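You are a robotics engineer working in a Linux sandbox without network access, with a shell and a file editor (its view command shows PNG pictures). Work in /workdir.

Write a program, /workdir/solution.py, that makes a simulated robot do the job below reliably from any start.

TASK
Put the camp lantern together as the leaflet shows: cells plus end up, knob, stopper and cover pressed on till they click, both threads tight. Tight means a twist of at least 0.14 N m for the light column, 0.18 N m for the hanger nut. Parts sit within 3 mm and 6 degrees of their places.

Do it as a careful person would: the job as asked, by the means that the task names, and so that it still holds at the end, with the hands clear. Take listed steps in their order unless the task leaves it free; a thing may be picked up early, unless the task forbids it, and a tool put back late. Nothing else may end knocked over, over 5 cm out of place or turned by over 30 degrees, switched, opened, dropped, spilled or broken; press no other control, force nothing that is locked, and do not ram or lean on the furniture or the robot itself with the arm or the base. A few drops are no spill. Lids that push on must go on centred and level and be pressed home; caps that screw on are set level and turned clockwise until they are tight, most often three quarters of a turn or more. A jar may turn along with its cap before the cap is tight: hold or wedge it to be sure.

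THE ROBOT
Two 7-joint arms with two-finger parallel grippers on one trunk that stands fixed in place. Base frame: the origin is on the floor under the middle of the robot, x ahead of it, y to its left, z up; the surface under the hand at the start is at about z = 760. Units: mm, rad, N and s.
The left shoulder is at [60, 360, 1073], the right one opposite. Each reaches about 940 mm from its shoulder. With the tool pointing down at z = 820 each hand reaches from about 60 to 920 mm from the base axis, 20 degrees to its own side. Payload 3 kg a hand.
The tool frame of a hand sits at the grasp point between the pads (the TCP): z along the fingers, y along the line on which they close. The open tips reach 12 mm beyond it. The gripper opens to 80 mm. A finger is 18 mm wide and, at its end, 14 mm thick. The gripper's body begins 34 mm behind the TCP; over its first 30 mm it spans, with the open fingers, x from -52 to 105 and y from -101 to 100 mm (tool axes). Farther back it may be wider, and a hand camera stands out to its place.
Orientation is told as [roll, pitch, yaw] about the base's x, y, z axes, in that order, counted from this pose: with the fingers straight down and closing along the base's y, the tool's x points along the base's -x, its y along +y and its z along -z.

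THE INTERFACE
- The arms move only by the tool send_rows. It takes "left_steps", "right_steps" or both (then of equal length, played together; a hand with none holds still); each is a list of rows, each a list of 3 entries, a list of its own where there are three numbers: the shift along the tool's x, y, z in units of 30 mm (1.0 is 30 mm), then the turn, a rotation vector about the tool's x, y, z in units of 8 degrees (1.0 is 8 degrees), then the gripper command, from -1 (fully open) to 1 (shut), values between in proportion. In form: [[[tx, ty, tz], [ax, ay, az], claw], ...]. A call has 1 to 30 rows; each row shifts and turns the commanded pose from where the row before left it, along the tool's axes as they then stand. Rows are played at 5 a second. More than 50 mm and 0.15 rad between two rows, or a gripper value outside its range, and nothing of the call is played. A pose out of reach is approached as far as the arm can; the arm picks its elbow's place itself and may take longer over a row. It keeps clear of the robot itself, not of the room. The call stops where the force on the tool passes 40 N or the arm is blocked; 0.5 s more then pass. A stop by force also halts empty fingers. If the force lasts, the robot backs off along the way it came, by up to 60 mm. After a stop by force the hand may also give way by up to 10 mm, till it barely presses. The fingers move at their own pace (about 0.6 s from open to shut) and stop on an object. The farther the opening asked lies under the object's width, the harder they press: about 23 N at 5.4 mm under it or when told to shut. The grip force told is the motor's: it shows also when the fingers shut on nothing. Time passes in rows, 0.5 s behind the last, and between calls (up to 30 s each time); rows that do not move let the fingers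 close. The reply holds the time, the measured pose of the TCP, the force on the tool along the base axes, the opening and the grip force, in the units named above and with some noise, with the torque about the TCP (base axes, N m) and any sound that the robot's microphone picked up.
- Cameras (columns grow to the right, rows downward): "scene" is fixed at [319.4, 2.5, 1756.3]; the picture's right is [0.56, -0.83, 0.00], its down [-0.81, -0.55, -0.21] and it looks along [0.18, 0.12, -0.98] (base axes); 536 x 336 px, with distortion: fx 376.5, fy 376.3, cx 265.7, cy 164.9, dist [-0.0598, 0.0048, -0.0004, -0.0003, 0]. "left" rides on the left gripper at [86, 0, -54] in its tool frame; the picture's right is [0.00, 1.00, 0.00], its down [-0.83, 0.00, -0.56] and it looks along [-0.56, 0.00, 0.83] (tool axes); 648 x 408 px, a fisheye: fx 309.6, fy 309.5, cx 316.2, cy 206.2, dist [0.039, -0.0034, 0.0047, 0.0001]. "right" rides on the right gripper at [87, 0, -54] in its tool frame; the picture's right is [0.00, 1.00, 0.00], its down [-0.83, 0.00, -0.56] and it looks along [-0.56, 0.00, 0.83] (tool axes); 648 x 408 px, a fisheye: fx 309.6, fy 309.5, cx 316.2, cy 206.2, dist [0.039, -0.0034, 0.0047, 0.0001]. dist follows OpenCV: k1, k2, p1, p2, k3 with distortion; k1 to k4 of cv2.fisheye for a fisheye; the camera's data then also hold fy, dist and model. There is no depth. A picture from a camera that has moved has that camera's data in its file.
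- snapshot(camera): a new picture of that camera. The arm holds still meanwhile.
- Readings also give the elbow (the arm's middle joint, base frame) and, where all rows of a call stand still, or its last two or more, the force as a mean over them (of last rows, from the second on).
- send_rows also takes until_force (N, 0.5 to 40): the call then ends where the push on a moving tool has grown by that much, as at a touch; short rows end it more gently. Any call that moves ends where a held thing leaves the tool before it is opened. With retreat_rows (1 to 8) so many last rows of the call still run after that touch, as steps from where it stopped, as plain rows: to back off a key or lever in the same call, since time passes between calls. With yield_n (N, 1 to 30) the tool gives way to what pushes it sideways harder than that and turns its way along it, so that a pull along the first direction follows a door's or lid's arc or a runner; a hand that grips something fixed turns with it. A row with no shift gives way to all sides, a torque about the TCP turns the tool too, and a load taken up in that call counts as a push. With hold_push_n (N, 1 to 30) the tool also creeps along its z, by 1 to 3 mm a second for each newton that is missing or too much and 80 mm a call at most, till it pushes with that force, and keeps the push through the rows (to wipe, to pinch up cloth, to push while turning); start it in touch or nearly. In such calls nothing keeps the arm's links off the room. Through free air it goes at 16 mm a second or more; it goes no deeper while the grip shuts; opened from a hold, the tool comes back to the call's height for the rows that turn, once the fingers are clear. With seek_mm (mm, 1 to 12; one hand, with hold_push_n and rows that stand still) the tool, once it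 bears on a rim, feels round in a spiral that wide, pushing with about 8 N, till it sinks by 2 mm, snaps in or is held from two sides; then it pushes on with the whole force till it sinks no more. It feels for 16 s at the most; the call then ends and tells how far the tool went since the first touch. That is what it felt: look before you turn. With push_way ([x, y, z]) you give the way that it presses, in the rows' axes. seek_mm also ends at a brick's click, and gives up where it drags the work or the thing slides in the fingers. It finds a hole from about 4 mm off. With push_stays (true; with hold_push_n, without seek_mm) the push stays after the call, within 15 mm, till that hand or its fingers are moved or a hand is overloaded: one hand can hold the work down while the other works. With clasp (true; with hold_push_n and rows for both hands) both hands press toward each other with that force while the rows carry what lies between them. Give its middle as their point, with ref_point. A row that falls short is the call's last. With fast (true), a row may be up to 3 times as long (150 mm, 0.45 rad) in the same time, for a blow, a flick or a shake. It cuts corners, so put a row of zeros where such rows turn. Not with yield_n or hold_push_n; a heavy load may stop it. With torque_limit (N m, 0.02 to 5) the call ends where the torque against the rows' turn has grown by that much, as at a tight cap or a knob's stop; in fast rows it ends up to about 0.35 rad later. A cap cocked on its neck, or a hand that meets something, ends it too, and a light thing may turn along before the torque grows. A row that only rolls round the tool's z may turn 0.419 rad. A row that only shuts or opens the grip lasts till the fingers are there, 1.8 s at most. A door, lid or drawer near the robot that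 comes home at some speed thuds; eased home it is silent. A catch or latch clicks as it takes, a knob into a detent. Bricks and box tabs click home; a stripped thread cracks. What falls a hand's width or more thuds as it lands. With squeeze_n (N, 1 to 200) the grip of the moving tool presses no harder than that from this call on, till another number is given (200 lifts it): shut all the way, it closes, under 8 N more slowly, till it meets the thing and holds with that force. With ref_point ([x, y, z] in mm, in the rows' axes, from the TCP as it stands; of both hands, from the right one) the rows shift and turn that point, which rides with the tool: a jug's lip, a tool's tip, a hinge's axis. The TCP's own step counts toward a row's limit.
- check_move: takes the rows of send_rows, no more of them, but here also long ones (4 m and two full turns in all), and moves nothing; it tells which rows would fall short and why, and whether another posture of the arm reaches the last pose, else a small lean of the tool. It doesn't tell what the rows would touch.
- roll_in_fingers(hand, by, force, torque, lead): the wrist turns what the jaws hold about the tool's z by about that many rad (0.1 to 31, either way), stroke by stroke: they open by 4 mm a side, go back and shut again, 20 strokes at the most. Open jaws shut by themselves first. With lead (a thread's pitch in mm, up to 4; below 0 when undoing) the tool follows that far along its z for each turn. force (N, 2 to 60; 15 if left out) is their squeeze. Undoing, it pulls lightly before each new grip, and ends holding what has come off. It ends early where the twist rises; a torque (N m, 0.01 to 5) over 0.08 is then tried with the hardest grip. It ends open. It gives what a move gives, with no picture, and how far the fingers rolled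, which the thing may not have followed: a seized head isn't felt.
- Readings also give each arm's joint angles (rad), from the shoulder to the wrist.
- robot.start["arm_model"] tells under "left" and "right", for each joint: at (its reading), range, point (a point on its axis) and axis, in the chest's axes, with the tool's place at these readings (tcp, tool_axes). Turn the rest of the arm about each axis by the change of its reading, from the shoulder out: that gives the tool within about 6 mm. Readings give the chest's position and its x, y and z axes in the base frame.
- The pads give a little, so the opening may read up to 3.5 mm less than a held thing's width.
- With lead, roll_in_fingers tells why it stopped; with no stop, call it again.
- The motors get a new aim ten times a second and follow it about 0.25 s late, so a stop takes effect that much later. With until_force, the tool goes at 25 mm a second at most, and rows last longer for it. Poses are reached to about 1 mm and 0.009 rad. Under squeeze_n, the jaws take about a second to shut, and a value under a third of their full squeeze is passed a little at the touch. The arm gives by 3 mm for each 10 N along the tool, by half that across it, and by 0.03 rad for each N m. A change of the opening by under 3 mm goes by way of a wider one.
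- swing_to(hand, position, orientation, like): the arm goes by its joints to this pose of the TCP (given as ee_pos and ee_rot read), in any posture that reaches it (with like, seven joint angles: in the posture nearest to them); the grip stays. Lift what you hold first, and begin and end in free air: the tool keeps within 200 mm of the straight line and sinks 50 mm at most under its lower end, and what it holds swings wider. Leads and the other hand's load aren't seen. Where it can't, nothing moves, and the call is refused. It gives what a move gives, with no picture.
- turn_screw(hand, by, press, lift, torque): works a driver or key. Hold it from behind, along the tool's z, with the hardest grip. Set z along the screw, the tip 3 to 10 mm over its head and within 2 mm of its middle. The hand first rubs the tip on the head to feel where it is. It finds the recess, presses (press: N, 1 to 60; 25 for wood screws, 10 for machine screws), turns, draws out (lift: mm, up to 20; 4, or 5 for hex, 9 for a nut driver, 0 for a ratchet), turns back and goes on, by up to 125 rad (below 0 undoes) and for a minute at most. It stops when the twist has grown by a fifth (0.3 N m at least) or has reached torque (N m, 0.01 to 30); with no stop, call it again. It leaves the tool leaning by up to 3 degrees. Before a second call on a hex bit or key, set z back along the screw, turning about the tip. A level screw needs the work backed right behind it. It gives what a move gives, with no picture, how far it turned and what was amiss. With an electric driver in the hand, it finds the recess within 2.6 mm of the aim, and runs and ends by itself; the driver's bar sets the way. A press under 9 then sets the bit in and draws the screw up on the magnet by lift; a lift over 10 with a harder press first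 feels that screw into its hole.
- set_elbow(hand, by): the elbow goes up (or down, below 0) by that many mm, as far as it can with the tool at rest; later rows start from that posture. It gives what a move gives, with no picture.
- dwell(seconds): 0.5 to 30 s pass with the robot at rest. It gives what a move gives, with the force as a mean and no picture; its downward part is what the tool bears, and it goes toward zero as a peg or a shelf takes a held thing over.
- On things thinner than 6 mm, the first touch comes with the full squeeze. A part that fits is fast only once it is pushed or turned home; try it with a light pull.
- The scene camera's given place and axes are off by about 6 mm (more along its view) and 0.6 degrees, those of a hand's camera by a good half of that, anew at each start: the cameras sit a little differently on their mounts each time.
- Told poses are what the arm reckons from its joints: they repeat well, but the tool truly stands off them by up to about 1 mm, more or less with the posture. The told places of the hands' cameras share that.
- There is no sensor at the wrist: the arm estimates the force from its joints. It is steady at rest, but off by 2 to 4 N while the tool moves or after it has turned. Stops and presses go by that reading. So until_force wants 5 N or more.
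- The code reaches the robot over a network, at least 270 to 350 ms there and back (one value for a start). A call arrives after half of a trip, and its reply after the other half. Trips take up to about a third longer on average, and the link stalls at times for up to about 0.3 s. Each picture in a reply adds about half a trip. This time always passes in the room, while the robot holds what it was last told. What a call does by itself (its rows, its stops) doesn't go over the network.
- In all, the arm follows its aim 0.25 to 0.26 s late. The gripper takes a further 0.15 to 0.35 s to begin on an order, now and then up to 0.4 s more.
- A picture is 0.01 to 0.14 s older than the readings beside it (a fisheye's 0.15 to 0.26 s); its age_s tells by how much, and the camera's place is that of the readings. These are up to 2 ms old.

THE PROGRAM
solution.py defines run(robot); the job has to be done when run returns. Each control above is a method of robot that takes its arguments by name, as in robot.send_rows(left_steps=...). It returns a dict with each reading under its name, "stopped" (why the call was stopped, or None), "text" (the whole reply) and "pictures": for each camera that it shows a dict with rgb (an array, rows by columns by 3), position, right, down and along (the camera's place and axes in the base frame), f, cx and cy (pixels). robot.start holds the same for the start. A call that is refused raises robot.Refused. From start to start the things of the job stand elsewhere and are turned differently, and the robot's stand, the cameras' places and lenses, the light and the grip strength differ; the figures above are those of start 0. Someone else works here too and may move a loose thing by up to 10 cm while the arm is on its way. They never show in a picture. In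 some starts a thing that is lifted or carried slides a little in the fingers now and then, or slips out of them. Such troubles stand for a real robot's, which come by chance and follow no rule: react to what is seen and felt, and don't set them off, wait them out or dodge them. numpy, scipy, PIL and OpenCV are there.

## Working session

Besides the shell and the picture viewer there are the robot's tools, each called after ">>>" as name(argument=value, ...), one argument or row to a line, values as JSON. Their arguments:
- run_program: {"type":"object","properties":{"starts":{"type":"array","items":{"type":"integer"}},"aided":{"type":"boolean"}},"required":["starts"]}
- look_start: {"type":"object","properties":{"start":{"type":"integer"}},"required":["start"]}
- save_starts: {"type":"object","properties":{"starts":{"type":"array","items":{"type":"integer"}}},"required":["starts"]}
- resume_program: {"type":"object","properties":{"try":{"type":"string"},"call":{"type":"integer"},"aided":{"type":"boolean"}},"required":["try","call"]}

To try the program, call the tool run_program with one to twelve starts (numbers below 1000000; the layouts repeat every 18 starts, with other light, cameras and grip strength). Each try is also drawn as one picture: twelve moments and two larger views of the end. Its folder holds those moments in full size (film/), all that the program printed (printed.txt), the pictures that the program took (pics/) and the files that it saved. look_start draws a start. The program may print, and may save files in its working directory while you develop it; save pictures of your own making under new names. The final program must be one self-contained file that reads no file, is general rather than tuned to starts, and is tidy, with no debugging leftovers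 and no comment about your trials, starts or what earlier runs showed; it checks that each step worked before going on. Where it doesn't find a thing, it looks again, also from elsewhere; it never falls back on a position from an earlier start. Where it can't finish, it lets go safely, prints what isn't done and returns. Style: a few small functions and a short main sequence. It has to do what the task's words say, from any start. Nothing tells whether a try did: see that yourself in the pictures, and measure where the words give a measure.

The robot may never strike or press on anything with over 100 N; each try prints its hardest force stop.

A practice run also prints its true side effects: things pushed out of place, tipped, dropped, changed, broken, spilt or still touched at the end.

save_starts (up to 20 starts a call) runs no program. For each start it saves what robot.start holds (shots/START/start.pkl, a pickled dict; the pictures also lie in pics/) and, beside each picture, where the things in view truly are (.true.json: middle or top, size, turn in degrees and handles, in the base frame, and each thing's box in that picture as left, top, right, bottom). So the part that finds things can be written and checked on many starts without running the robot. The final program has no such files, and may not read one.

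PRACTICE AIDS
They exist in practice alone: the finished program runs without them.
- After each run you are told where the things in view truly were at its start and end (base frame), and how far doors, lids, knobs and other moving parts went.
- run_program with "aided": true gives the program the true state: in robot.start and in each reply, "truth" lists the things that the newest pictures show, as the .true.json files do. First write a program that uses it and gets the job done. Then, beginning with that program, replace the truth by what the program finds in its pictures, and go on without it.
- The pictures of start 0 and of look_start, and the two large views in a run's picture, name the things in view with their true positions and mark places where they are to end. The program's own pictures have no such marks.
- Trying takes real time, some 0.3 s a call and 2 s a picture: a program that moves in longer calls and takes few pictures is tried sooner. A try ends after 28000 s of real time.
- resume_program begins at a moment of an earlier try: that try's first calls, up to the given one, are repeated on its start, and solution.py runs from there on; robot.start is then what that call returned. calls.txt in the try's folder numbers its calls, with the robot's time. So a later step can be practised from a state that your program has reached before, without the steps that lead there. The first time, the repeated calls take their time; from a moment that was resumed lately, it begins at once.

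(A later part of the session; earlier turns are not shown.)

```bash
cd /workdir && cut -c1-170 runs/035_start53/printed.txt | grep -v "lined\|  track\|  hold" | head -230
```

```text
[18 36s] stock True 19s cpu
[26 72s] mount [1.34, 3.63, 4.82, -0.31, 0.19, -0.21] support 0.88 8
[35 96s] mount [5.38, 0.92, -4.86, 0.0, 0.08, -0.19] support 0.92 8
[35 96s] stock True 47s cpu
       base [678.8  67.6 766. ] y-67.1 l0.0 0.51
       cover [493.5 352.3 766. ] y52.2 l0.0 0.57
       roof [ 587.1 -174.5  766. ] y-0.0 l0.0 0.53
       globe [450.9 -28.5 766. ] y0.0 l0.0 0.44
       cell [666.3 330.2 766. ] y-4.0 l0.0 0.47
       cell [691.5 183.2 766. ] y-0.0 l0.0 0.37
       cell [691.5 259.3 766. ] y-1.0 l0.0 0.37
       cell [691.5 221.2 766. ] y-0.0 l0.0 0.35
       stopper [441.   44.6 766. ] y132.8 l0.0 0.43
       knob [ 445.  -137.3  766. ] y0.0 l0.0 0.44
       column [513.8  43.6 766. ] y0.0 l0.0 0.44
       nut [ 512.4 -256.6  766. ] y-0.1 l0.0 0.42
       rod [691.7 -82.7 766. ] y0.0 l0.0 0.45
       rod [ 691.8 -120.6  766. ] y0.0 l0.0 0.44
       rod [ 692.  -196.5  766. ] y0.0 l0.0 0.44
       rod [ 691.9 -158.6  766. ] y0.0 l0.0 0.44
[35 96s] drawing None 1.2
[35 96s] === step 0 knob: knob [ 445.  -137.3  766. ] y0.0 l0.0 left tilt 0 -> [612.2  63.4 788. ] y-22.1 l0.0 cost 1.9 (0s)
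[39 135s]   measure knob [ 444.6 -137.8  766.2] y0.0 l0.0 moved [-0.4 -0.6  0.2 -0.   0.   0. ] ev 0.27 
[42 140s]   feel 9 free short [-0.2 -0.5 -1. ] F [-0.6  0.4  2.1]
[48 150s]   feel 9 free short [-0.2 -0.4 -0.2] F [ 0.3  2.5 -1.4]
[52 154s]   feel 5 TOUCH short [0.3 0.2 7.4] F [-0.3  2.1  0.1]
[56 160s]    HEARD snap
[56 160s]   feel 5 TOUCH short [0.2 0.4 0.1] F [0.8 1.2 1.2]
[57 160s]   click True push 2.2
[62 166s]   inspect knob height 0.5 ev 0.25 sup 0.85 
[62 166s] === step 1 stopper: globe [450.9 -28.5 766. ] y0.0 l0.0 left tilt 0 -> [587.2 252.8 766. ] y0.0 l0.0 cost 7.1 (0s)
[66 175s]   measure globe [450.8 -28.6 765.6] y0.0 l0.0 moved [-0.1 -0.1 -0.4 -0.  -0.  -0. ] ev 0.29 
[69 180s]   feel 9 free short [0.4 0.6 0.2] F [ 0.8 -2.   1. ]
[75 192s]   feel 5 TOUCH short [-0.3 -0.4  3.6] F [ 0.5 -2.2  0.3]
[80 197s]   measure globe [586.2 251.9 765.7] y-0.0 l0.0 moved [-0.8 -0.5 -0.3 -0.  -0.   0. ] ev 0.30 
[80 197s] === step 1 stopper: stopper [441.   44.6 766. ] y132.8 l0.0 left tilt 0 -> [628.8  22.3 780.7] y112.9 l0.0 cost 3.1 (0s)
[84 206s]   measure stopper [440.6  44.2 766. ] y132.7 l0.0 moved [-0.   0.6  0.   0.   0.  -0.1] ev 0.31 
[87 212s]   feel 9 free short [ 0.1 -0.8  0.5] F [ 0.1 -1.6  1.1]
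[93 223s]   feel 9 free short [-0.1  0.1 -0.2] F [-2.3  2.7  0.6]
[96 226s]   feel 5 TOUCH short [ 0.5 -0.5  5.5] F [-0.8  1.8  0.9]
[103 234s]   feel 5 TOUCH short [ 0.1 -0.   5.5] F [-0.2  0.2  1.6]
[109 241s]   feel 5 TOUCH short [0.2 0.2 5.5] F [1.3 0.5 0.3]
[114 247s]   feel 5 TOUCH short [ 0.4 -0.7  5.4] F [-1.5  0.7  1.6]
[119 253s]   feel 5 TOUCH short [ 0.5 -0.4  5.5] F [ 0.3 -0.9  0. ]
[126 260s]   feel 5 TOUCH short [0.6 0.8 3.6] F [0.1 0.8 0.1]
[127 262s]   feel 8 TOUCH short [ 0.2 -0.8  3.6] F [-1.2 -0.6  1.6]
[133 268s]   feel 5 TOUCH short [0.  0.6 3.7] F [ 1.9 -0.5  0.3]
[134 270s]   feel 8 TOUCH short [ 0.6 -0.5  3.5] F [0.  0.4 2.4]
[140 277s]   feel 5 TOUCH short [-0.8  0.2  3.8] F [-0.7  3.3  2.1]
[141 278s]   feel 8 TOUCH short [ 0.3 -0.8  3.4] F [-1.4 -0.7  2.2]
[147 286s]   feel 5 TOUCH short [ 0.4 -0.2  3.4] F [ 0.3 -0.2  0.6]
[148 287s]   feel 8 free short [ 0.1 -0.7  3.1] F [0.8 1.6 5.2]
[152 291s]   feel 5 TOUCH short [-0.1  0.2  4.1] F [ 0.1 -0.5  0.3]
[158 298s]   feel 5 TOUCH short [-0.2 -0.5  3.9] F [-1.6 -1.5  2. ]
[161 302s]   feel 5 TOUCH short [-0.2  0.2  4. ] F [ 1.  -0.2  1.5]
[167 308s]   feel 5 TOUCH short [ 0.3 -0.2  3.9] F [ 0.1 -1.1  0.9]
[174 316s]   feel 5 TOUCH short [-1.2 -0.2  4.1] F [0.2 0.2 0. ]
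[180 323s]   feel 5 TOUCH short [ 0.2 -0.6  4. ] F [0.2 0.8 1.4]
[186 330s]   feel 5 TOUCH short [ 0.3 -0.4  3.9] F [ 0.7 -1.5  0.6]
[192 337s]   feel 5 TOUCH short [-0.1 -0.   4.3] F [-0.7  0.7  2.7]
[197 342s]   feel 5 TOUCH short [0.2 1.  3.8] F [ 0.2 -2.3  1.5]
Trouble: the stopper does not go in.
[203 352s]   feel 5 TOUCH short [0.  0.4 0.8] F [ 0.1 -0.9  0.9]
[229 402s] stock True 45s cpu
       base [678.7  67.7 766. ] y-67.0 l0.0 0.44
       cover [493.6 352.4 766. ] y52.0 l0.0 0.60
       roof [ 587.2 -174.5  766. ] y0.0 l0.0 0.49
       globe [586.  252.2 766. ] y0.0 l0.0 0.50
       cell [666.2 329.5 766. ] y-4.0 l0.0 0.54
       cell [691.8 183.3 766. ] y0.0 l0.0 0.45
       cell [691.8 259.6 766. ] y-1.0 l0.0 0.43
       cell [691.4 221.1 766. ] y-0.0 l0.0 0.43
       stopper [444.   48.5 766. ] y134.0 l0.0 0.46
       column [513.7  43.4 766. ] y0.0 l0.0 0.45
       nut [ 512.4 -256.6  766. ] y1.9 l0.0 0.47
       rod [692.1 -82.6 766. ] y0.0 l0.0 0.52
       rod [ 692.1 -120.6  766. ] y0.0 l0.0 0.51
       rod [ 692.2 -196.7  766. ] y0.0 l0.0 0.51
       rod [ 691.9 -158.6  766. ] y0.0 l0.0 0.50
[229 402s] === step 1 stopper: stopper [444.   48.5 766. ] y134.0 l0.0 right tilt 0 -> [629.3  22.8 780.7] y113.0 l0.0 cost 3.6 (0s)
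[233 442s]   measure stopper [444.2  48.5 766.2] y133.2 l0.0 moved [-0.2 -0.1  0.2  0.   0.  -0.8] ev 0.23 
[236 450s]   feel 9 free short [ 0.4  0.6 -0.2] F [-0.3 -0.6  0.1]
[242 460s]   feel 9 free short [0.2 0.2 0.7] F [-0.1 -0.4  0.2]
[248 467s]   feel 5 free short [0.6 0.4 1.3] F [ 3.  -1.1  1.7]
[249 468s]    HEARD snap
[250 469s]   click True push 3.2
[255 475s]   inspect stopper height 0.6 ev 0.25 sup 0.89 
[255 475s] === step 2 cell: cell [666.2 329.5 766. ] y-4.0 l0.0 left tilt 0 -> [706.1  56.6 773.4] y-142.4 l0.0 cost 0.7 (0s)
[260 490s]   measure cell [666.7 330.3 765.8] y-4.0 l0.0 moved [ 0.4  0.9 -0.2 -0.  -0.  -0. ] ev 0.33 
[263 495s]   feel 9 free short [ 0.3  0.4 -0.4] F [-1.2 -3.2 -0.1]
[269 507s]   feel 9 free short [0.  0.3 0.6] F [-1.1 -0.2  0.2]
[272 512s]   feel 5 TOUCH short [ 0.2 -0.3  0.9] F [1.  0.1 0.5]
[277 518s]   inspect cell height -0.1 ev 0.25 sup 0.89 
[277 518s] === step 3 cell: cell [691.8 183.3 766. ] y0.0 l0.0 left tilt 0 -> [689.5  94.9 771.5] y22.5 l0.0 cost 0.0 (0s)
[281 527s]   measure cell [691.8 183.5 765.7] y0.0 l0.0 moved [-0.   0.2 -0.3 -0.   0.   0. ] ev 0.25 
[284 532s]   feel 9 free short [ 0.5  0.5 -0.3] F [ 1.3 -0.1  0.1]
[290 543s]   feel 9 free short [1.  0.1 0.7] F [ 0.2 -1.7  0.6]
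[296 551s]   feel 5 TOUCH short [-0.2 -0.6  1. ] F [-0.1  0.3  1.8]
[301 557s]   inspect cell height -0.4 ev 0.23 sup 0.84 
[301 557s] === step 4 cell: cell [691.8 259.6 766. ] y-1.0 l0.0 left tilt 0 -> [650.5  78.7 772. ] y-52.4 l0.0 cost 0.0 (0s)
[305 564s]   measure cell [691.6 259.6 765.8] y-1.0 l0.0 moved [-0.1 -0.1 -0.2  0.   0.  -0. ] ev 0.26 
[308 570s]   feel 9 free short [-0.   0.1  0.4] F [-0.1  0.4 -0.4]
[314 582s]   feel 9 free short [-0.2  0.1 -0.1] F [-0.2  0.  -0.7]
[320 590s]   feel 5 TOUCH short [-0.1 -0.1  1.4] F [0.6 2.5 0.9]
[325 596s]   inspect cell height -0.6 ev 0.21 sup 0.85 
[325 596s] === step 5 cell: cell [691.4 221.1 766. ] y-0.0 l0.0 left tilt 0 -> [666.6  40.  771.5] y-142.4 l0.0 cost 0.6 (0s)
[329 605s]   measure cell [691.4 221.5 765.9] y-0.0 l0.0 moved [ 0.   0.4 -0.1  0.   0.  -0. ] ev 0.26 
[332 611s]   feel 9 free short [-0.7 -0.5  0.1] F [-1.7  0.7 -1.8]
[338 624s]   feel 9 free short [-0.1 -0.4 -0. ] F [ 0.1 -1.5 -1. ]
[344 633s]   feel 5 TOUCH short [0.1 0.3 0.8] F [0.8 0.9 0.9]
[349 638s]   inspect cell height -0.6 ev 0.22 sup 0.87 
[349 638s] === step 6 cover: cover [493.6 352.4 766. ] y52.0 l0.0 left tilt 0 -> [678.2  67.2 795.7] y22.6 l0.1 cost 0.0 (0s)
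[353 647s]   measure cover [493.6 352.4 765.9] y52.2 l0.0 moved [ 0.1 -0.1 -0.1  0.   0.   0.2] ev 0.39 
[356 652s]   feel 9 free short [ 0.2  0.5 -0.2] F [-2.2 -1.6 -0.1]
[362 665s]   feel 9 free short [ 0.   0.3 -0. ] F [-1.6  1.4 -1.8]
[368 672s]   feel 5 free short [ 0.  -0.2  1.3] F [-0.5  1.6  2.1]
[369 673s]    HEARD snap
[370 674s]   click True push 2.3
[375 680s]   inspect cover height 0.0 ev 0.42 sup 0.94 
[375 680s] === step 7 column: column [513.7  43.4 766. ] y0.0 l0.0 left tilt 0 -> [678.1  67.2 860.2] y-142.7 l0.1 cost 0.0 (0s)
[379 689s]   measure column [513.7  43.3 765.9] y0.0 l0.0 moved [ 0.  -0.1 -0.1 -0.  -0.   0. ] ev 0.29 
[382 696s]   feel 9 free short [1.2 0.6 0.6] F [ 1.4  1.5 -0.1]
[388 708s]   feel 9 free short [-0.  -0.2  0.3] F [0.2 2.7 0.8]
[391 711s]   feel 5 TOUCH short [0.1 0.3 0.1] F [-0.3 -2.7  0.6]
[396 717s]   inspect column height 3.6 ev 0.30 sup 0.84 
[396 717s] === screw
[400 725s]   feel 9 free short [-0.1  0.1  0.5] F [-1.5  1.1  0.5]
[425 782s]   twist -0.020 wrist 24 N 0.1 push -1.0
[435 797s]    HEARD pop
[435 797s]   twist -0.007 wrist -27 N 25.2 push 3.9
[447 818s]   twist -0.018 wrist 25 N 0.1 push 2.0
[457 832s]   twist 0.045 wrist -27 N 25.2 push -0.4
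[477 876s]   twist -0.040 wrist 24 N 0.2 push 0.3
[487 890s]   twist 0.102 wrist -28 N 24.8 push 1.5
[492 897s]   inspect column height 0.5 ev 0.29 sup 0.84 
[492 897s] === step 8 globe: globe [586.  252.2 766. ] y0.0 l0.0 left tilt 0 -> [676.   72.  854.7] y12.8 l0.0 cost 0.7 (0s)
[496 906s]   measure globe [586.4 252.2 765.4] y0.0 l0.0 moved [ 0.3 -0.  -0.6  0.  -0.   0. ] ev 0.29 
[499 911s]   feel 9 free short [ 0.  -0.2 -1.1] F [ 0.  -0.5  0.1]
[505 925s]   feel 9 free short [ 0.1 -0.7 -0.8] F [-1.  -0.2  0.1]
[511 932s]    HEARD snap
[511 932s]   feel 5 free short [-0.1 -0.2  0.2] F [ 0.  -0.1  0.6]
[516 938s]   inspect globe height -0.7 ev 0.30 sup 0.95 
[516 938s] === step 9 rod: rod [692.1 -82.6 766. ] y0.0 l0.0 left tilt 0 -> [715.7  46.8 841.6] y-92.4 l0.0 cost 3.3 (0s)
[520 946s]   measure rod [692.  -82.4 765.7] y0.0 l0.0 moved [-0.   0.1 -0.3 -0.  -0.  -0. ] ev 0.25 
[523 951s]   feel 9 free short [ 0.8  0.2 -0.1] F [-0.9 -1.   0. ]
[529 966s]   feel 9 free short [-0.4 -0.  -0.8] F [-1.4  0.3  1.4]
[535 972s]   feel 5 TOUCH short [ 0.7 -0.4 13.1] F [ 1.  -0.7 -0.7]
[540 978s]   feel 5 free short [-0.5 -0.3  1.7] F [-0.9  0.4  3.8]
[545 984s]   inspect rod height -0.3 ev 0.25 sup 0.86 
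[545 984s] === step 10 rod: rod [ 692.1 -120.6  766. ] y0.0 l0.0 left tilt 10 -> [701.2 111.4 841.8] y-47.3 l0.0 cost 3.9 (0s)
[549 996s]   measure rod [ 691.9 -120.6  765.9] y0.0 l0.0 moved [-0.1 -0.1 -0.1  0.  -0.  -0. ] ev 0.26 
[552 1001s]   feel 9 free short [ 0.1 -0.6 -0.5] F [-0.8  0.3 -1.5]
[558 1016s]   feel 9 free short [0.2 0.8 0.1] F [-2.  -0.2 -0.1]
[564 1023s]   feel 5 TOUCH short [-0.3  0.6 13. ] F [-0.8  0.   0.2]
[571 1031s]   feel 5 TOUCH short [-0.4 -0.5  0.9] F [ 0.7 -0.1  0.8]
[576 1037s]   inspect rod height -0.6 ev 0.25 sup 0.86 
[576 1037s] === step 11 rod: rod [ 692.2 -196.7  766. ] y0.0 l0.0 right tilt 0 -> [636.8  97.  841.9] y-122.5 l0.0 cost 2.3 (0s)
[581 1052s]   measure rod [ 692.1 -196.5  766.2] y0.0 l0.0 moved [-0.1  0.2  0.2 -0.  -0.   0. ] ev 0.30 
[584 1057s]   feel 9 free short [-1.1 -0.5 -0.8] F [ 0.8 -0.2  0.3]
[590 1073s]   feel 9 free short [1.1 0.  0.2] F [1.3 1.1 2.6]
[596 1080s]   feel 5 TOUCH short [-0.3  0.1 12.7] F [0.3 0.1 0.6]
[603 1087s]   feel 5 TOUCH short [ 0.1  0.5 12.4] F [0.7 0.8 0.5]
[609 1094s]   feel 5 TOUCH short [ 0.5  0.1 12.4] F [ 0.2 -0.2  0.6]
[615 1101s]   feel 5 TOUCH short [-0.5  0.1 12.7] F [0.1 0.4 0. ]
[621 1107s]   feel 5 TOUCH short [-0.9 -0.1 12.6] F [ 0.2 -0.5  0.5]
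[628 1115s]   feel 5 TOUCH short [ 0.6 -0.4 12.6] F [-0.1 -0.1  0.2]
[631 1119s]   feel 5 TOUCH short [-0.5  0.5 12.4] F [-0.5  0.7  1.3]
[637 1126s]   feel 5 TOUCH short [ 0.1  0.5 12.6] F [-0.1 -0.1  1.1]
[643 1132s]   feel 5 TOUCH short [ 0.1 -0.1 12.7] F [0.6 0.1 0.5]
[650 1140s]   feel 5 TOUCH short [ 1.  -0.3 12.7] F [ 0.1 -0.3  0.6]
[654 1145s]   feel 5 TOUCH short [ 0.3 -0.4 12.4] F [0.3 0.1 1.2]
[659 1151s]   feel 5 TOUCH short [ 0.1  0.4 12.7] F [0.4 0.1 0.4]
[665 1158s]   feel 5 TOUCH short [-0.4 -0.3 12.4] F [ 0.5 -0.4  0. ]
[672 1165s]   feel 5 TOUCH short [ 0.3 -0.1 13. ] F [0.1 0.  0.6]
[675 1169s]   feel 5 TOUCH short [ 0.2 -0.  12.9] F [0.1 1.  0.8]
[680 1175s]   feel 5 TOUCH short [ 0.4  0.2 12.6] F [ 0.5 -0.2  0.9]
[686 1182s]   feel 5 TOUCH short [ 0.1 -0.  12.7] F [0.  0.1 0.2]
[692 1188s]   feel 5 TOUCH short [-0.2  1.1 12.7] F [0.1 0.2 0.6]
Trouble: the rod does not go in.
[700 1204s]   feel 5 TOUCH short [ 1.1 -0.1  5.1] F [ 0.1 -0.2  0.4]
[724 1247s] stock True 24s cpu
       base [675.9  72.  766. ] y-77.5 l0.0 0.45
       roof [ 587.5 -173.9  766. ] y-0.0 l0.0 0.51
       nut [ 512.4 -256.4  766. ] y-1.1 l0.0 0.50
       rod [ 442.  -201.2  766. ] y0.1 l0.0 0.58
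       rod [ 691.5 -158.4  766. ] y0.0 l0.0 0.46
[724 1247s] === step 11 rod: rod [ 442.  -201.2  766. ] y0.1 l0.0 left tilt 0 -> [636.5  97.1 842. ] y-32.5 l0.0 cost 1.2 (0s)
[728 1281s]   measure rod [ 441.8 -201.1  765.9] y0.1 l0.0 moved [-0.3  0.2 -0.1 -0.  -0.   0. ] ev 0.37 
[731 1286s]   feel 9 free short [-0.4 -0.4  0.3] F [-1.7 -1.5 -2.2]
[737 1301s]   feel 9 free short [-0.1 -1.4 -0.7] F [ 1.9 -1.1 -1. ]
[743 1308s]   feel 5 TOUCH short [0.  0.4 1.2] F [-0.4  0.1  0.3]
[748 1314s]   inspect rod height -0.5 ev 0.32 sup 0.90 
[748 1314s] === step 12 rod: rod [ 691.5 -158.4  766. ] y0.0 l0.0 right tilt 0 -> [651.3  32.7 841.5] y57.6 l0.0 cost 1.5 (0s)
[753 1329s]   measure rod [ 692.7 -158.2  766. ] y0.0 l0.0 moved [ 1.1  0.3  0.   0.  -0.   0. ] ev 0.30 
[756 1335s]   feel 9 free short [ 0.3 -0.   0.2] F [0.1 0.  0.6]
[762 1349s]   feel 9 free short [ 0.2  0.  -0.7] F [0.  0.7 0.5]
[767 1355s]   feel 5 TOUCH short [-0.4 -0.2  0.9] F [ 0.2 -0.4  1.1]
[772 1362s]   inspect rod height -0.2 ev 0.26 sup 0.81 
[772 1362s] === step 13 roof: roof [ 587.5 -173.9  766. ] y-0.0 l0.0 right tilt 0 -> [676.5  71.8 921.3] y102.5 l0.0 cost 1.6 (0s)
[776 1370s]   measure roof [ 587.4 -174.2  766.8] y0.0 l0.0 moved [-0.1 -0.3  0.8  0.  -0.   0. ] ev 0.30 
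[779 1375s]   feel 9 free short [ 0.3 -0.5  0.8] F [ 0.2 -0.3 -1. ]
[785 1387s]   feel 9 free short [ 0.4 -0.9 -0.1] F [-0.2  0.9  0.1]
[791 1395s]   feel 5 TOUCH short [0.1 0.  2. ] F [ 0.8 -0.5  1.6]
[796 1401s]   inspect roof height 0.0 ev 0.29 sup 0.80 
[796 1401s] === step 14 nut: nut [ 512.4 -256.4  766. ] y-1.1 l0.0 right tilt 0 -> [677.3  71.5 946.4] y132.3 l0.0 cost 2.0 (0s)
[800 1411s]   measure nut [ 513.1 -256.1  766.2] y-1.1 l0.0 moved [ 0.7  0.3  0.2 -0.   0.  -0. ] ev 0.24 
[803 1417s]   feel 9 free short [-0.2  1.   0.4] F [-0.2 -0.5  0.2]
[809 1429s]   feel 9 free short [ 0.1 -0.4 -0.1] F [-0.6 -0.4  1.2]
[815 1436s]    HEARD pop
[815 1436s]   feel 5 TOUCH short [ 0.7 -0.2  1.8] F [0.8 0.9 0.9]
[820 1442s]   inspect nut height 5.1 ev 0.27 sup 0.83 
[820 1442s] === screw
[824 1450s]   feel 9 free short [ 0.4 -0.8 -0.1] F [0.5 1.4 1.6]
[852 1514s]   twist -0.088 wrist 27 N 0.1 push -0.5
[855 1520s]    HEARD snap
[862 1529s]   twist -0.052 wrist -25 N 15.3 push -1.6
[866 1540s]    HEARD pop
[867 1541s]    HEARD snap
[874 1550s]   twist -0.113 wrist 27 N 0.0 push -0.3
[875 1554s]    HEARD pop
[883 1564s]    HEARD snap
[884 1566s]    HEARD pop
[884 1566s]   twist -0.135 wrist -25 N 14.2 push -1.7
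[885 1567s]    HEARD snap
[904 1610s]   twist -0.117 wrist 26 N 0.1 push -0.3
[912 1624s]    HEARD pop
[913 1624s]    HEARD snap
[914 1626s]   twist -0.148 wrist -26 N 16.3 push -1.4
[915 1627s]    HEARD pop
[919 1631s]   inspect nut height 0.3 ev 0.24 sup 0.81 
```

View /workdir/runs/035_start53/film.png

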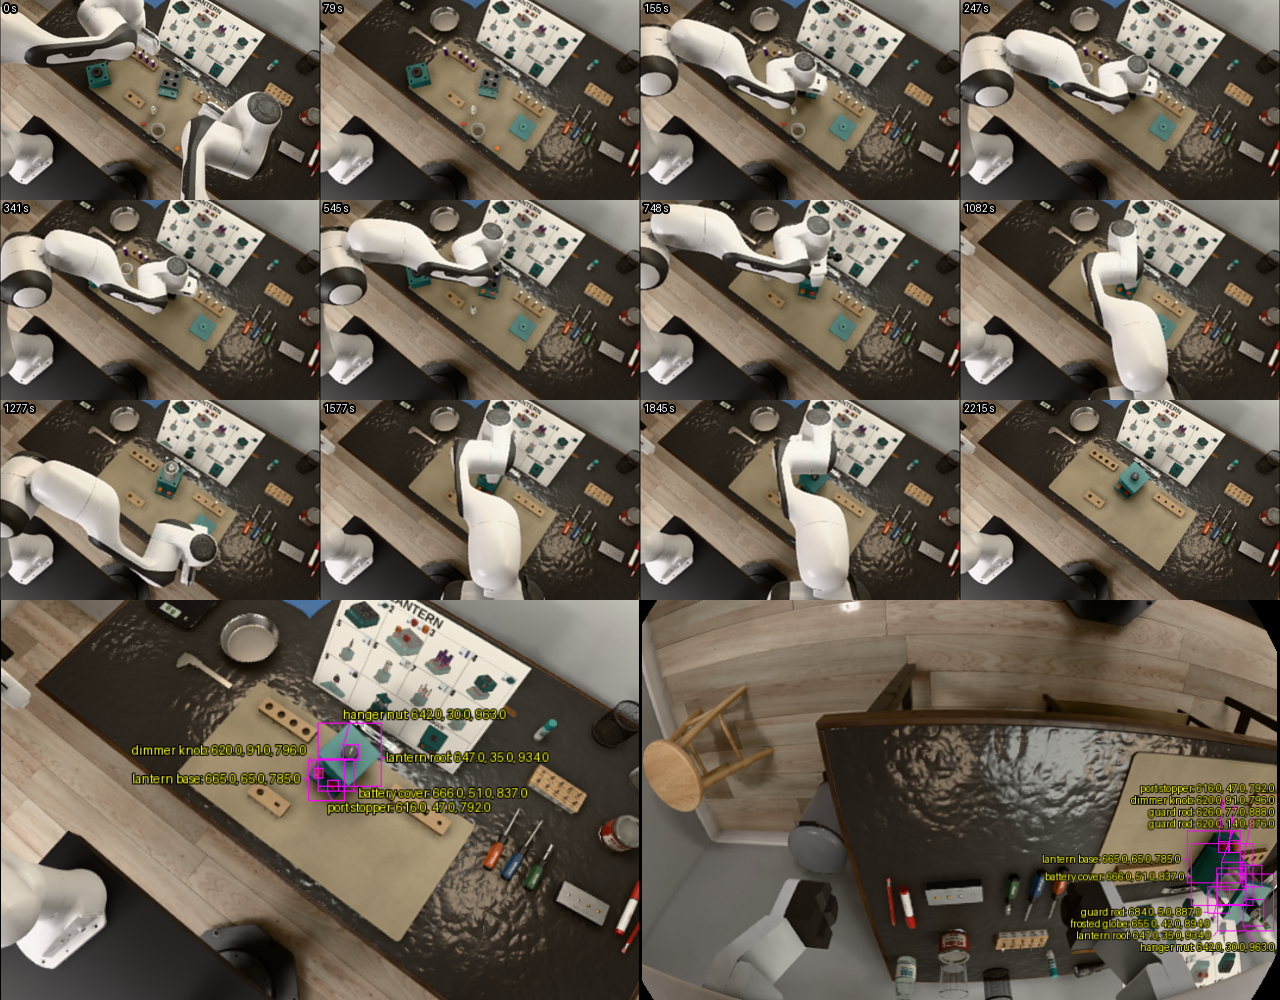

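```bash
cd /workdir; sed -n '815,870p' runs/035_start53/calls.txt | cut -c1-220
```

```text
815 1435.5 s send_rows
816 1437.4 s send_rows
817 1438.7 s send_rows
818 1440.3 s send_rows
819 1442.2 s send_rows
820 1442.6 s snapshot
821 1444.9 s send_rows
822 1445.2 s snapshot
823 1447.1 s send_rows
824 1450.0 s send_rows
825 1451.0 s send_rows
826 1452.1 s send_rows
827 1453.2 s send_rows
828 1454.3 s send_rows
829 1455.3 s send_rows
830 1456.6 s send_rows
831 1461.0 s send_rows
832 1465.2 s send_rows
833 1467.5 s send_rows
834 1470.7 s send_rows
835 1473.9 s send_rows
836 1478.1 s send_rows
837 1480.7 s send_rows
838 1484.2 s send_rows
839 1487.0 s send_rows
840 1491.2 s send_rows
841 1493.5 s send_rows
842 1497.0 s send_rows
843 1499.7 s send_rows
844 1503.2 s send_rows
845 1504.8 s send_rows
846 1507.5 s send_rows
847 1508.5 s send_rows
848 1509.6 s send_rows
849 1510.7 s send_rows
850 1511.8 s send_rows
851 1512.8 s send_rows
852 1513.9 s send_rows
853 1516.5 s send_rows
854 1518.5 s send_rows
855 1519.7 s send_rows
856 1522.4 s send_rows
857 1523.4 s send_rows
858 1524.5 s send_rows
859 1525.7 s send_rows
860 1526.7 s send_rows
861 1527.9 s send_rows
862 1529.0 s send_rows
863 1530.7 s send_rows
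864 1533.2 s send_rows
865 1535.9 s send_rows
866 1539.5 s send_rows
867 1541.3 s send_rows
868 1544.0 s send_rows
869 1545.1 s send_rows
870 1546.2 s send_rows
```

```bash
cd /workdir && for s in 39 38; do echo "##### $s"; cut -c1-150 runs/035_start$s/printed.txt | grep -v "lined\|  track\|  hold\|feel 9 free\|^   *[a-z]* \[\|measure" | awk '{ if ($0 ~ /feel/) {printf "%s(%s) ", $5=="TOUCH"?"T":"f", gensub(/.*short \[ *[^ ]+ +[^ ]+ +([^ \]]+) *\].*/,"\\1",1)} else print "\n"$0}' | grep -v '^$' ; done | cut -c1-200
```

```text
##### 39
[18 36s] stock True 17s cpu
[26 70s] mount [-1.36, -0.84, -1.07, -0.28, -0.13, 0.09] support 0.85 8
[35 94s] mount [0.28, -0.71, 3.11, -0.54, -0.12, 0.14] support 0.90 8
[35 94s] stock True 48s cpu
[35 94s] drawing None 1.5
[35 94s] === step 0 knob: knob [ 396.8 -121.3  766. ] y0.0 l0.0 left tilt 0 -> [585.6  46.2 788. ] y-82.1 l0.0 cost 1.8 (0s)
T(6.3) T(7.1) T(7.1) T(7.1) T(6.7) T(7.1) T(7.6) T(7.4) T(7.) T(8.) T(8.1) T(8.9) T(6.9) T(8.5) T(7.2) f(0.7) 
[132 242s]    HEARD snap
[133 244s]   click True push 3.9
[138 250s]   inspect knob height 0.3 ev 0.24 sup 0.85 
[138 250s] === step 1 stopper: stopper [543.9  -1.7 766. ] y101.9 l0.0 left tilt 0 -> [628.1  53.6 780. ] y-173.5 l0.0 cost 3.6 (0s)
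f(-0.) 
[158 283s]    HEARD snap
[159 284s]   click True push 1.7
[164 290s]   inspect stopper height 0.2 ev 0.27 sup 0.86 
[164 290s] === step 2 cell: cell [685.6 233.9 766. ] y0.0 l0.0 left tilt 0 -> [617.3 137.4 771.4] y-143.3 l0.0 cost 0.0 (0s)
T(32.) T(1.4) 
[193 333s]   inspect cell height 0.5 ev 0.25 sup 0.84 
[193 333s] === step 3 cell: cell [641.5 346.6 766. ] y-0.0 l0.0 left tilt 0 -> [575.2 132.4 770.8] y-68.2 l0.0 cost 0.0 (0s)
T(1.2) 
[217 373s]   inspect cell height -0.6 ev 0.22 sup 0.79 
[217 373s] === step 4 cell: cell [641.3 309.  766. ] y2.0 l0.0 left tilt 0 -> [580.3  90.7 771.2] y-98.2 l0.0 cost 0.0 (0s)
T(0.8) 
[238 411s]   inspect cell height -0.1 ev 0.21 sup 0.87 
[238 411s] === step 5 cell: cell [755.1 104.  784.2] y2.5 l100.4 left tilt 90 -> [ 451.8 -102.8  774.9] y180.0 l90.0 cost 11.1 (3s)
[244 429s] === step 5 cell: cell [696.1 101.9 768.4] y2.1 l74.3 left tilt 90 -> [ 451.8 -102.8  774.9] y180.0 l90.0 cost 11.5 (3s)
T(3.4) 
[264 471s] === step 5 cell: cell [ 452.4 -101.5  773.3] y-179.8 l89.0 left tilt 48 -> [ 419.2 -102.8  766. ] y0.0 l0.0 cost 6.0 (1s)
T(2.9) 
[284 510s] === step 5 cell: cell [ 416.8 -102.5  765.9] y-0.1 l0.0 left tilt 0 -> [622.4  95.6 770.7] y-68.3 l0.0 cost 0.7 (0s)
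T(1.1) 
[308 552s]   inspect cell height -0.1 ev 0.24 sup 0.83 
[308 552s] === step 6 cover: cover [500.2 356.9 766. ] y3.4 l0.0 left tilt 0 -> [598.7 113.9 794.9] y6.7 l0.0 cost 0.0 (0s)
f(0.8) 
[329 586s]    HEARD snap
[330 587s]   click True push 3.9
[335 593s]   inspect cover height -0.0 ev 0.38 sup 0.87 
[335 593s] === step 7 column: column [462.5 -15.4 766. ] y3.0 l0.0 left tilt 0 -> [598.7 114.4 860.2] y-143.2 l0.0 cost 0.0 (0s)
f(-0.6) 
[357 630s]   inspect column height 5.3 ev 0.29 sup 0.86 
[357 630s] === screw
[389 699s]   twist 0.003 wrist 35 N 0.0 push -0.5
[399 714s]   twist 0.288 wrist -19 N 23.8 push -0.4
[404 720s]   inspect column height 0.0 ev 0.30 sup 0.86 
[404 720s] === step 8 globe: globe [371.5  53.9 765.9] y177.7 l11.9 left tilt 0 -> [599.4 115.4 853.4] y-70.9 l0.1 cost 0.7 (0s)
f(0.4) 
[428 763s]   inspect globe height -0.6 ev 0.29 sup 0.86 
[428 763s] === step 9 rod: rod [641.7 -32.5 766. ] y0.0 l0.0 left tilt 0 -> [629.7 150.5 841.3] y-40.8 l0.1 cost 0.6 (0s)
T(12.9) T(12.) T(12.3) T(13.) T(13.) T(12.7) T(1.) 
[489 844s]   inspect rod height -0.4 ev 0.24 sup 0.79 
[489 844s] === step 10 rod: rod [641.7 -70.5 766. ] y0.0 l0.0 left tilt 0 -> [564.3 146.  841.6] y49.0 l0.1 cost 0.8 (0s)
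f(1.2) 
[510 883s]   inspect rod height -0.5 ev 0.30 sup 0.86 
[510 883s] === step 11 rod: rod [ 641.8 -146.4  766. ] y0.0 l0.0 right tilt 0 -> [568.3  80.  841. ] y-25.9 l0.1 cost 1.3 (0s)
T(12.5) T(11.3) f(0.8) 
[548 943s]   inspect rod height -0.3 ev 0.24 sup 0.76 
[548 943s] === step 12 rod: rod [ 641.8 -108.5  766. ] y0.0 l0.0 right tilt 0 -> [633.7  85.3 842.6] y64.2 l0.1 cost 1.3 (0s)
T(12.8) T(12.1) T(13.2) T(12.1) T(12.9) T(13.1) T(13.4) T(13.3) T(13.4) T(12.8) T(12.9) T(12.9) T(13.) T(12.8) T(12.8) T(13.) T(12.2) T(13.3) 
Trouble: the rod does not go in.
T(4.9) 
[696 1146s] stock True 23s cpu
[696 1146s] === step 12 rod: rod [ 390.  -152.2  766. ] y-0.4 l0.0 left tilt 0 -> [634.  85. 842.] y-55.9 l0.0 cost 3.6 (0s)
T(12.4) T(13.2) T(12.3) T(13.3) T(12.1) T(12.1) T(12.9) T(12.7) T(1.3) 
[769 1264s]   inspect rod height -0.3 ev 0.25 sup 0.81 
[769 1264s] === step 13 roof: roof [ 507.5 -218.4  766. ] y0.3 l0.0 left tilt 0 -> [599.3 115.1 919.3] y-85.8 l0.1 cost 0.8 (0s)
T(14.6) f(0.7) 
[794 1305s]   inspect roof height 0.0 ev 0.31 sup 0.79 
[794 1305s] === step 14 nut: nut [560.5 -77.3 766. ] y0.1 l0.0 left tilt 0 -> [599.2 115.5 943.9] y-145.8 l0.1 cost 0.8 (0s)
f(0.3) 
[818 1344s]   inspect nut height 4.3 ev 0.29 sup 0.82 
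[818 1344s] === screw
[850 1415s]   twist 0.050 wrist 33 N 0.1 push -1.5
[858 1429s]    HEARD pop
[859 1430s]    HEARD snap
[860 1431s]   twist 0.260 wrist -20 N 17.1 push -0.3
[865 1438s]   inspect nut height 0.6 ev 0.25 sup 0.84 
The lantern is put together.
[869 1447s] end
##### 38
[18 36s] stock True 17s cpu
[26 70s] mount [-2.91, -0.37, -0.51, -0.18, 0.18, -0.12] support 0.86 8
[35 95s] mount [2.07, 0.01, 5.53, -0.01, 0.06, -0.04] support 0.89 8
[35 95s] stock True 44s cpu
[35 95s] drawing ('left', '[667.6 -64.7 766. ] y112.8 l0.0') 7.4
f(-0.1) f(0.3) 
Trouble: the lantern is not where it was seen.
[71 199s] stock True 36s cpu
[71 199s] drawing None 10.1
[71 199s] === step 0 knob: knob [ 722.5 -214.7  766. ] y-3.0 l0.0 right tilt 20 -> [799.9 -50.8 788. ] y-8.0 l0.0 cost 4.7 (0s)
T(7.2) T(6.4) T(6.5) T(6.6) T(6.2) T(7.) f(0.5) 
[119 294s]    HEARD snap
[120 295s]   click True push 2.4
[125 301s]   inspect knob height 0.5 ev 0.27 sup 0.92 
[125 301s] === step 1 stopper: globe [549.5 -43.5 766. ] y3.1 l0.0 right tilt 0 -> [ 560.2 -326.2  766. ] y0.0 l0.0 cost 11.6 (1s)
T(3.9) 
[143 332s] === step 1 stopper: stopper [ 541.8 -117.6  766. ] y72.2 l0.0 right tilt 20 -> [793.8 -10.2 782.2] y96.3 l0.0 cost 7.6 (0s)
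f(1.4) 
[164 367s]    HEARD snap
[165 368s]   click True push 3.8
[170 374s]   inspect stopper height 0.5 ev 0.25 sup 0.75 
[170 374s] === step 2 cell: cell [ 732.6 -131.1  766. ] y0.0 l0.0 right tilt 0 -> [710.1 -20.6 773.2] y-53.6 l0.0 cost 0.3 (0s)
f(0.6) 
[194 412s]   inspect cell height -0.6 ev 0.19 sup 0.79 
[194 412s] === step 3 cell: cell [771.4 235.  766. ] y3.0 l0.0 left tilt 0 -> [715.3 -62.2 773.5] y-53.6 l0.0 cost 3.0 (0s)
f(0.6) 
[219 458s]   inspect cell height 0.0 ev 0.20 sup 0.82 
[219 458s] === step 4 cell: cell [791.9 159.5 766. ] y-1.5 l0.0 left tilt 20 -> [757.7 -57.7 772.1] y81.2 l0.0 cost 4.5 (0s)
T(0.6) 
[243 498s]   inspect cell height -0.5 ev 0.19 sup 0.81 
[243 498s] === step 5 cell: cell [792.5 121.3 766. ] y-0.0 l0.0 left tilt 10 -> [753.1 -16.  772. ] y-23.7 l0.0 cost 3.6 (0s)
T(0.9) 
[264 534s]   inspect cell height -0.3 ev 0.17 sup 0.67 
[264 534s] === step 6 cover: cover [672.  229.4 766. ] y1.9 l0.0 left tilt 10 -> [734.6 -39.2 795.8] y-83.7 l0.1 cost 2.5 (0s)
f(1.4) 
[282 566s]    HEARD snap
[283 568s]   click True push 3.2
[288 574s]   inspect cover height 0.0 ev 0.32 sup 0.88 
[288 574s] === step 7 column: column [685.5 102.2 766. ] y-1.0 l0.0 left tilt 0 -> [734.4 -38.8 860.7] y21.2 l0.1 cost 2.8 (0s)
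f(-0.1) 
[312 614s]   inspect column height 4.8 ev 0.23 sup 0.81 
[312 614s] === screw
[344 687s]   twist -0.203 wrist 27 N 0.1 push 0.2
[350 698s]    HEARD pop
[354 702s]   twist 0.095 wrist -25 N 23.0 push 2.2
[359 708s]   inspect column height 0.6 ev 0.26 sup 0.83 
[359 708s] === step 8 globe: globe [ 559.5 -325.8  766.1] y-0.4 l0.0 right tilt 0 -> [732.8 -35.9 853.9] y8.0 l0.1 cost 2.8 (0s)
[376 748s]    HEARD snap
T(-0.1) 
[381 753s]   inspect globe height -0.3 ev 0.30 sup 0.94 
[381 753s] === step 9 rod: rod [ 791.3 -295.5  766. ] y0.0 l0.0 right tilt 0 -> [704.3   0.6 843.2] y-142.0 l0.1 cost 2.1 (0s)
T(11.5) T(11.4) T(11.3) T(11.5) T(11.4) T(10.7) T(11.7) T(11.6) T(11.) T(10.7) T(10.2) f(-0.) 
[460 860s]   inspect rod height -0.5 ev 0.28 sup 0.84 
[460 860s] === step 10 rod: rod [ 791.2 -257.4  766. ] y0.0 l0.0 right tilt 0 -> [694.8 -62.8 843.7] y-67.2 l0.2 cost 1.2 (0s)
T(12.7) T(12.) f(0.2) 
[495 914s]   inspect rod height -0.1 ev 0.26 sup 0.77 
[495 914s] === step 11 rod: rod [ 791.5 -219.3  766. ] y0.0 l0.0 right tilt 0 -> [760.5 -72.9 842.8] y37.8 l0.2 cost 3.5 (0s)
T(12.5) f(0.8) 
[526 963s]   inspect rod height 0.1 ev 0.25 sup 0.85 
[526 963s] === step 12 rod: rod [ 791.1 -181.1  766. ] y0.0 l0.0 right tilt 10 -> [770.   -7.4 843.1] y53.0 l0.1 cost 5.3 (0s)
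T(12.) T(11.) T(12.4) T(11.7) T(11.4) T(11.9) T(12.) T(11.3) f(-0.1) 
[587 1048s]   inspect rod height -0.2 ev 0.19 sup 0.76 
[587 1048s] === step 13 roof: roof [ 674.4 -305.7  766. ] y9.1 l0.0 right tilt 0 -> [733.4 -34.8 921.8] y172.9 l0.2 cost 1.4 (0s)
T(28.1) T(15.5) T(1.7) 
[617 1099s]   inspect roof height -0.5 ev 0.28 sup 0.76 
[617 1099s] === step 14 nut: nut [ 552.3 -243.6  766. ] y10.0 l0.0 right tilt 0 -> [733.1 -35.9 946.7] y-67.0 l0.2 cost 1.8 (0s)
T(4.) 
[640 1135s]    HEARD pop
T(0.) 
[645 1142s]   inspect nut height 5.4 ev 0.27 sup 0.82 
[645 1142s] === screw
[666 1193s]    HEARD snap
[670 1204s]    HEARD pop
[677 1213s]   twist -0.167 wrist 26 N 0.0 push 0.3
[687 1228s]   twist -0.008 wrist -26 N 18.2 push -1.4
[688 1230s]    HEARD snap
[692 1234s]   inspect nut height 1.4 ev 0.26 sup 0.81 
The lantern is put together.
[696 1245s] end
```

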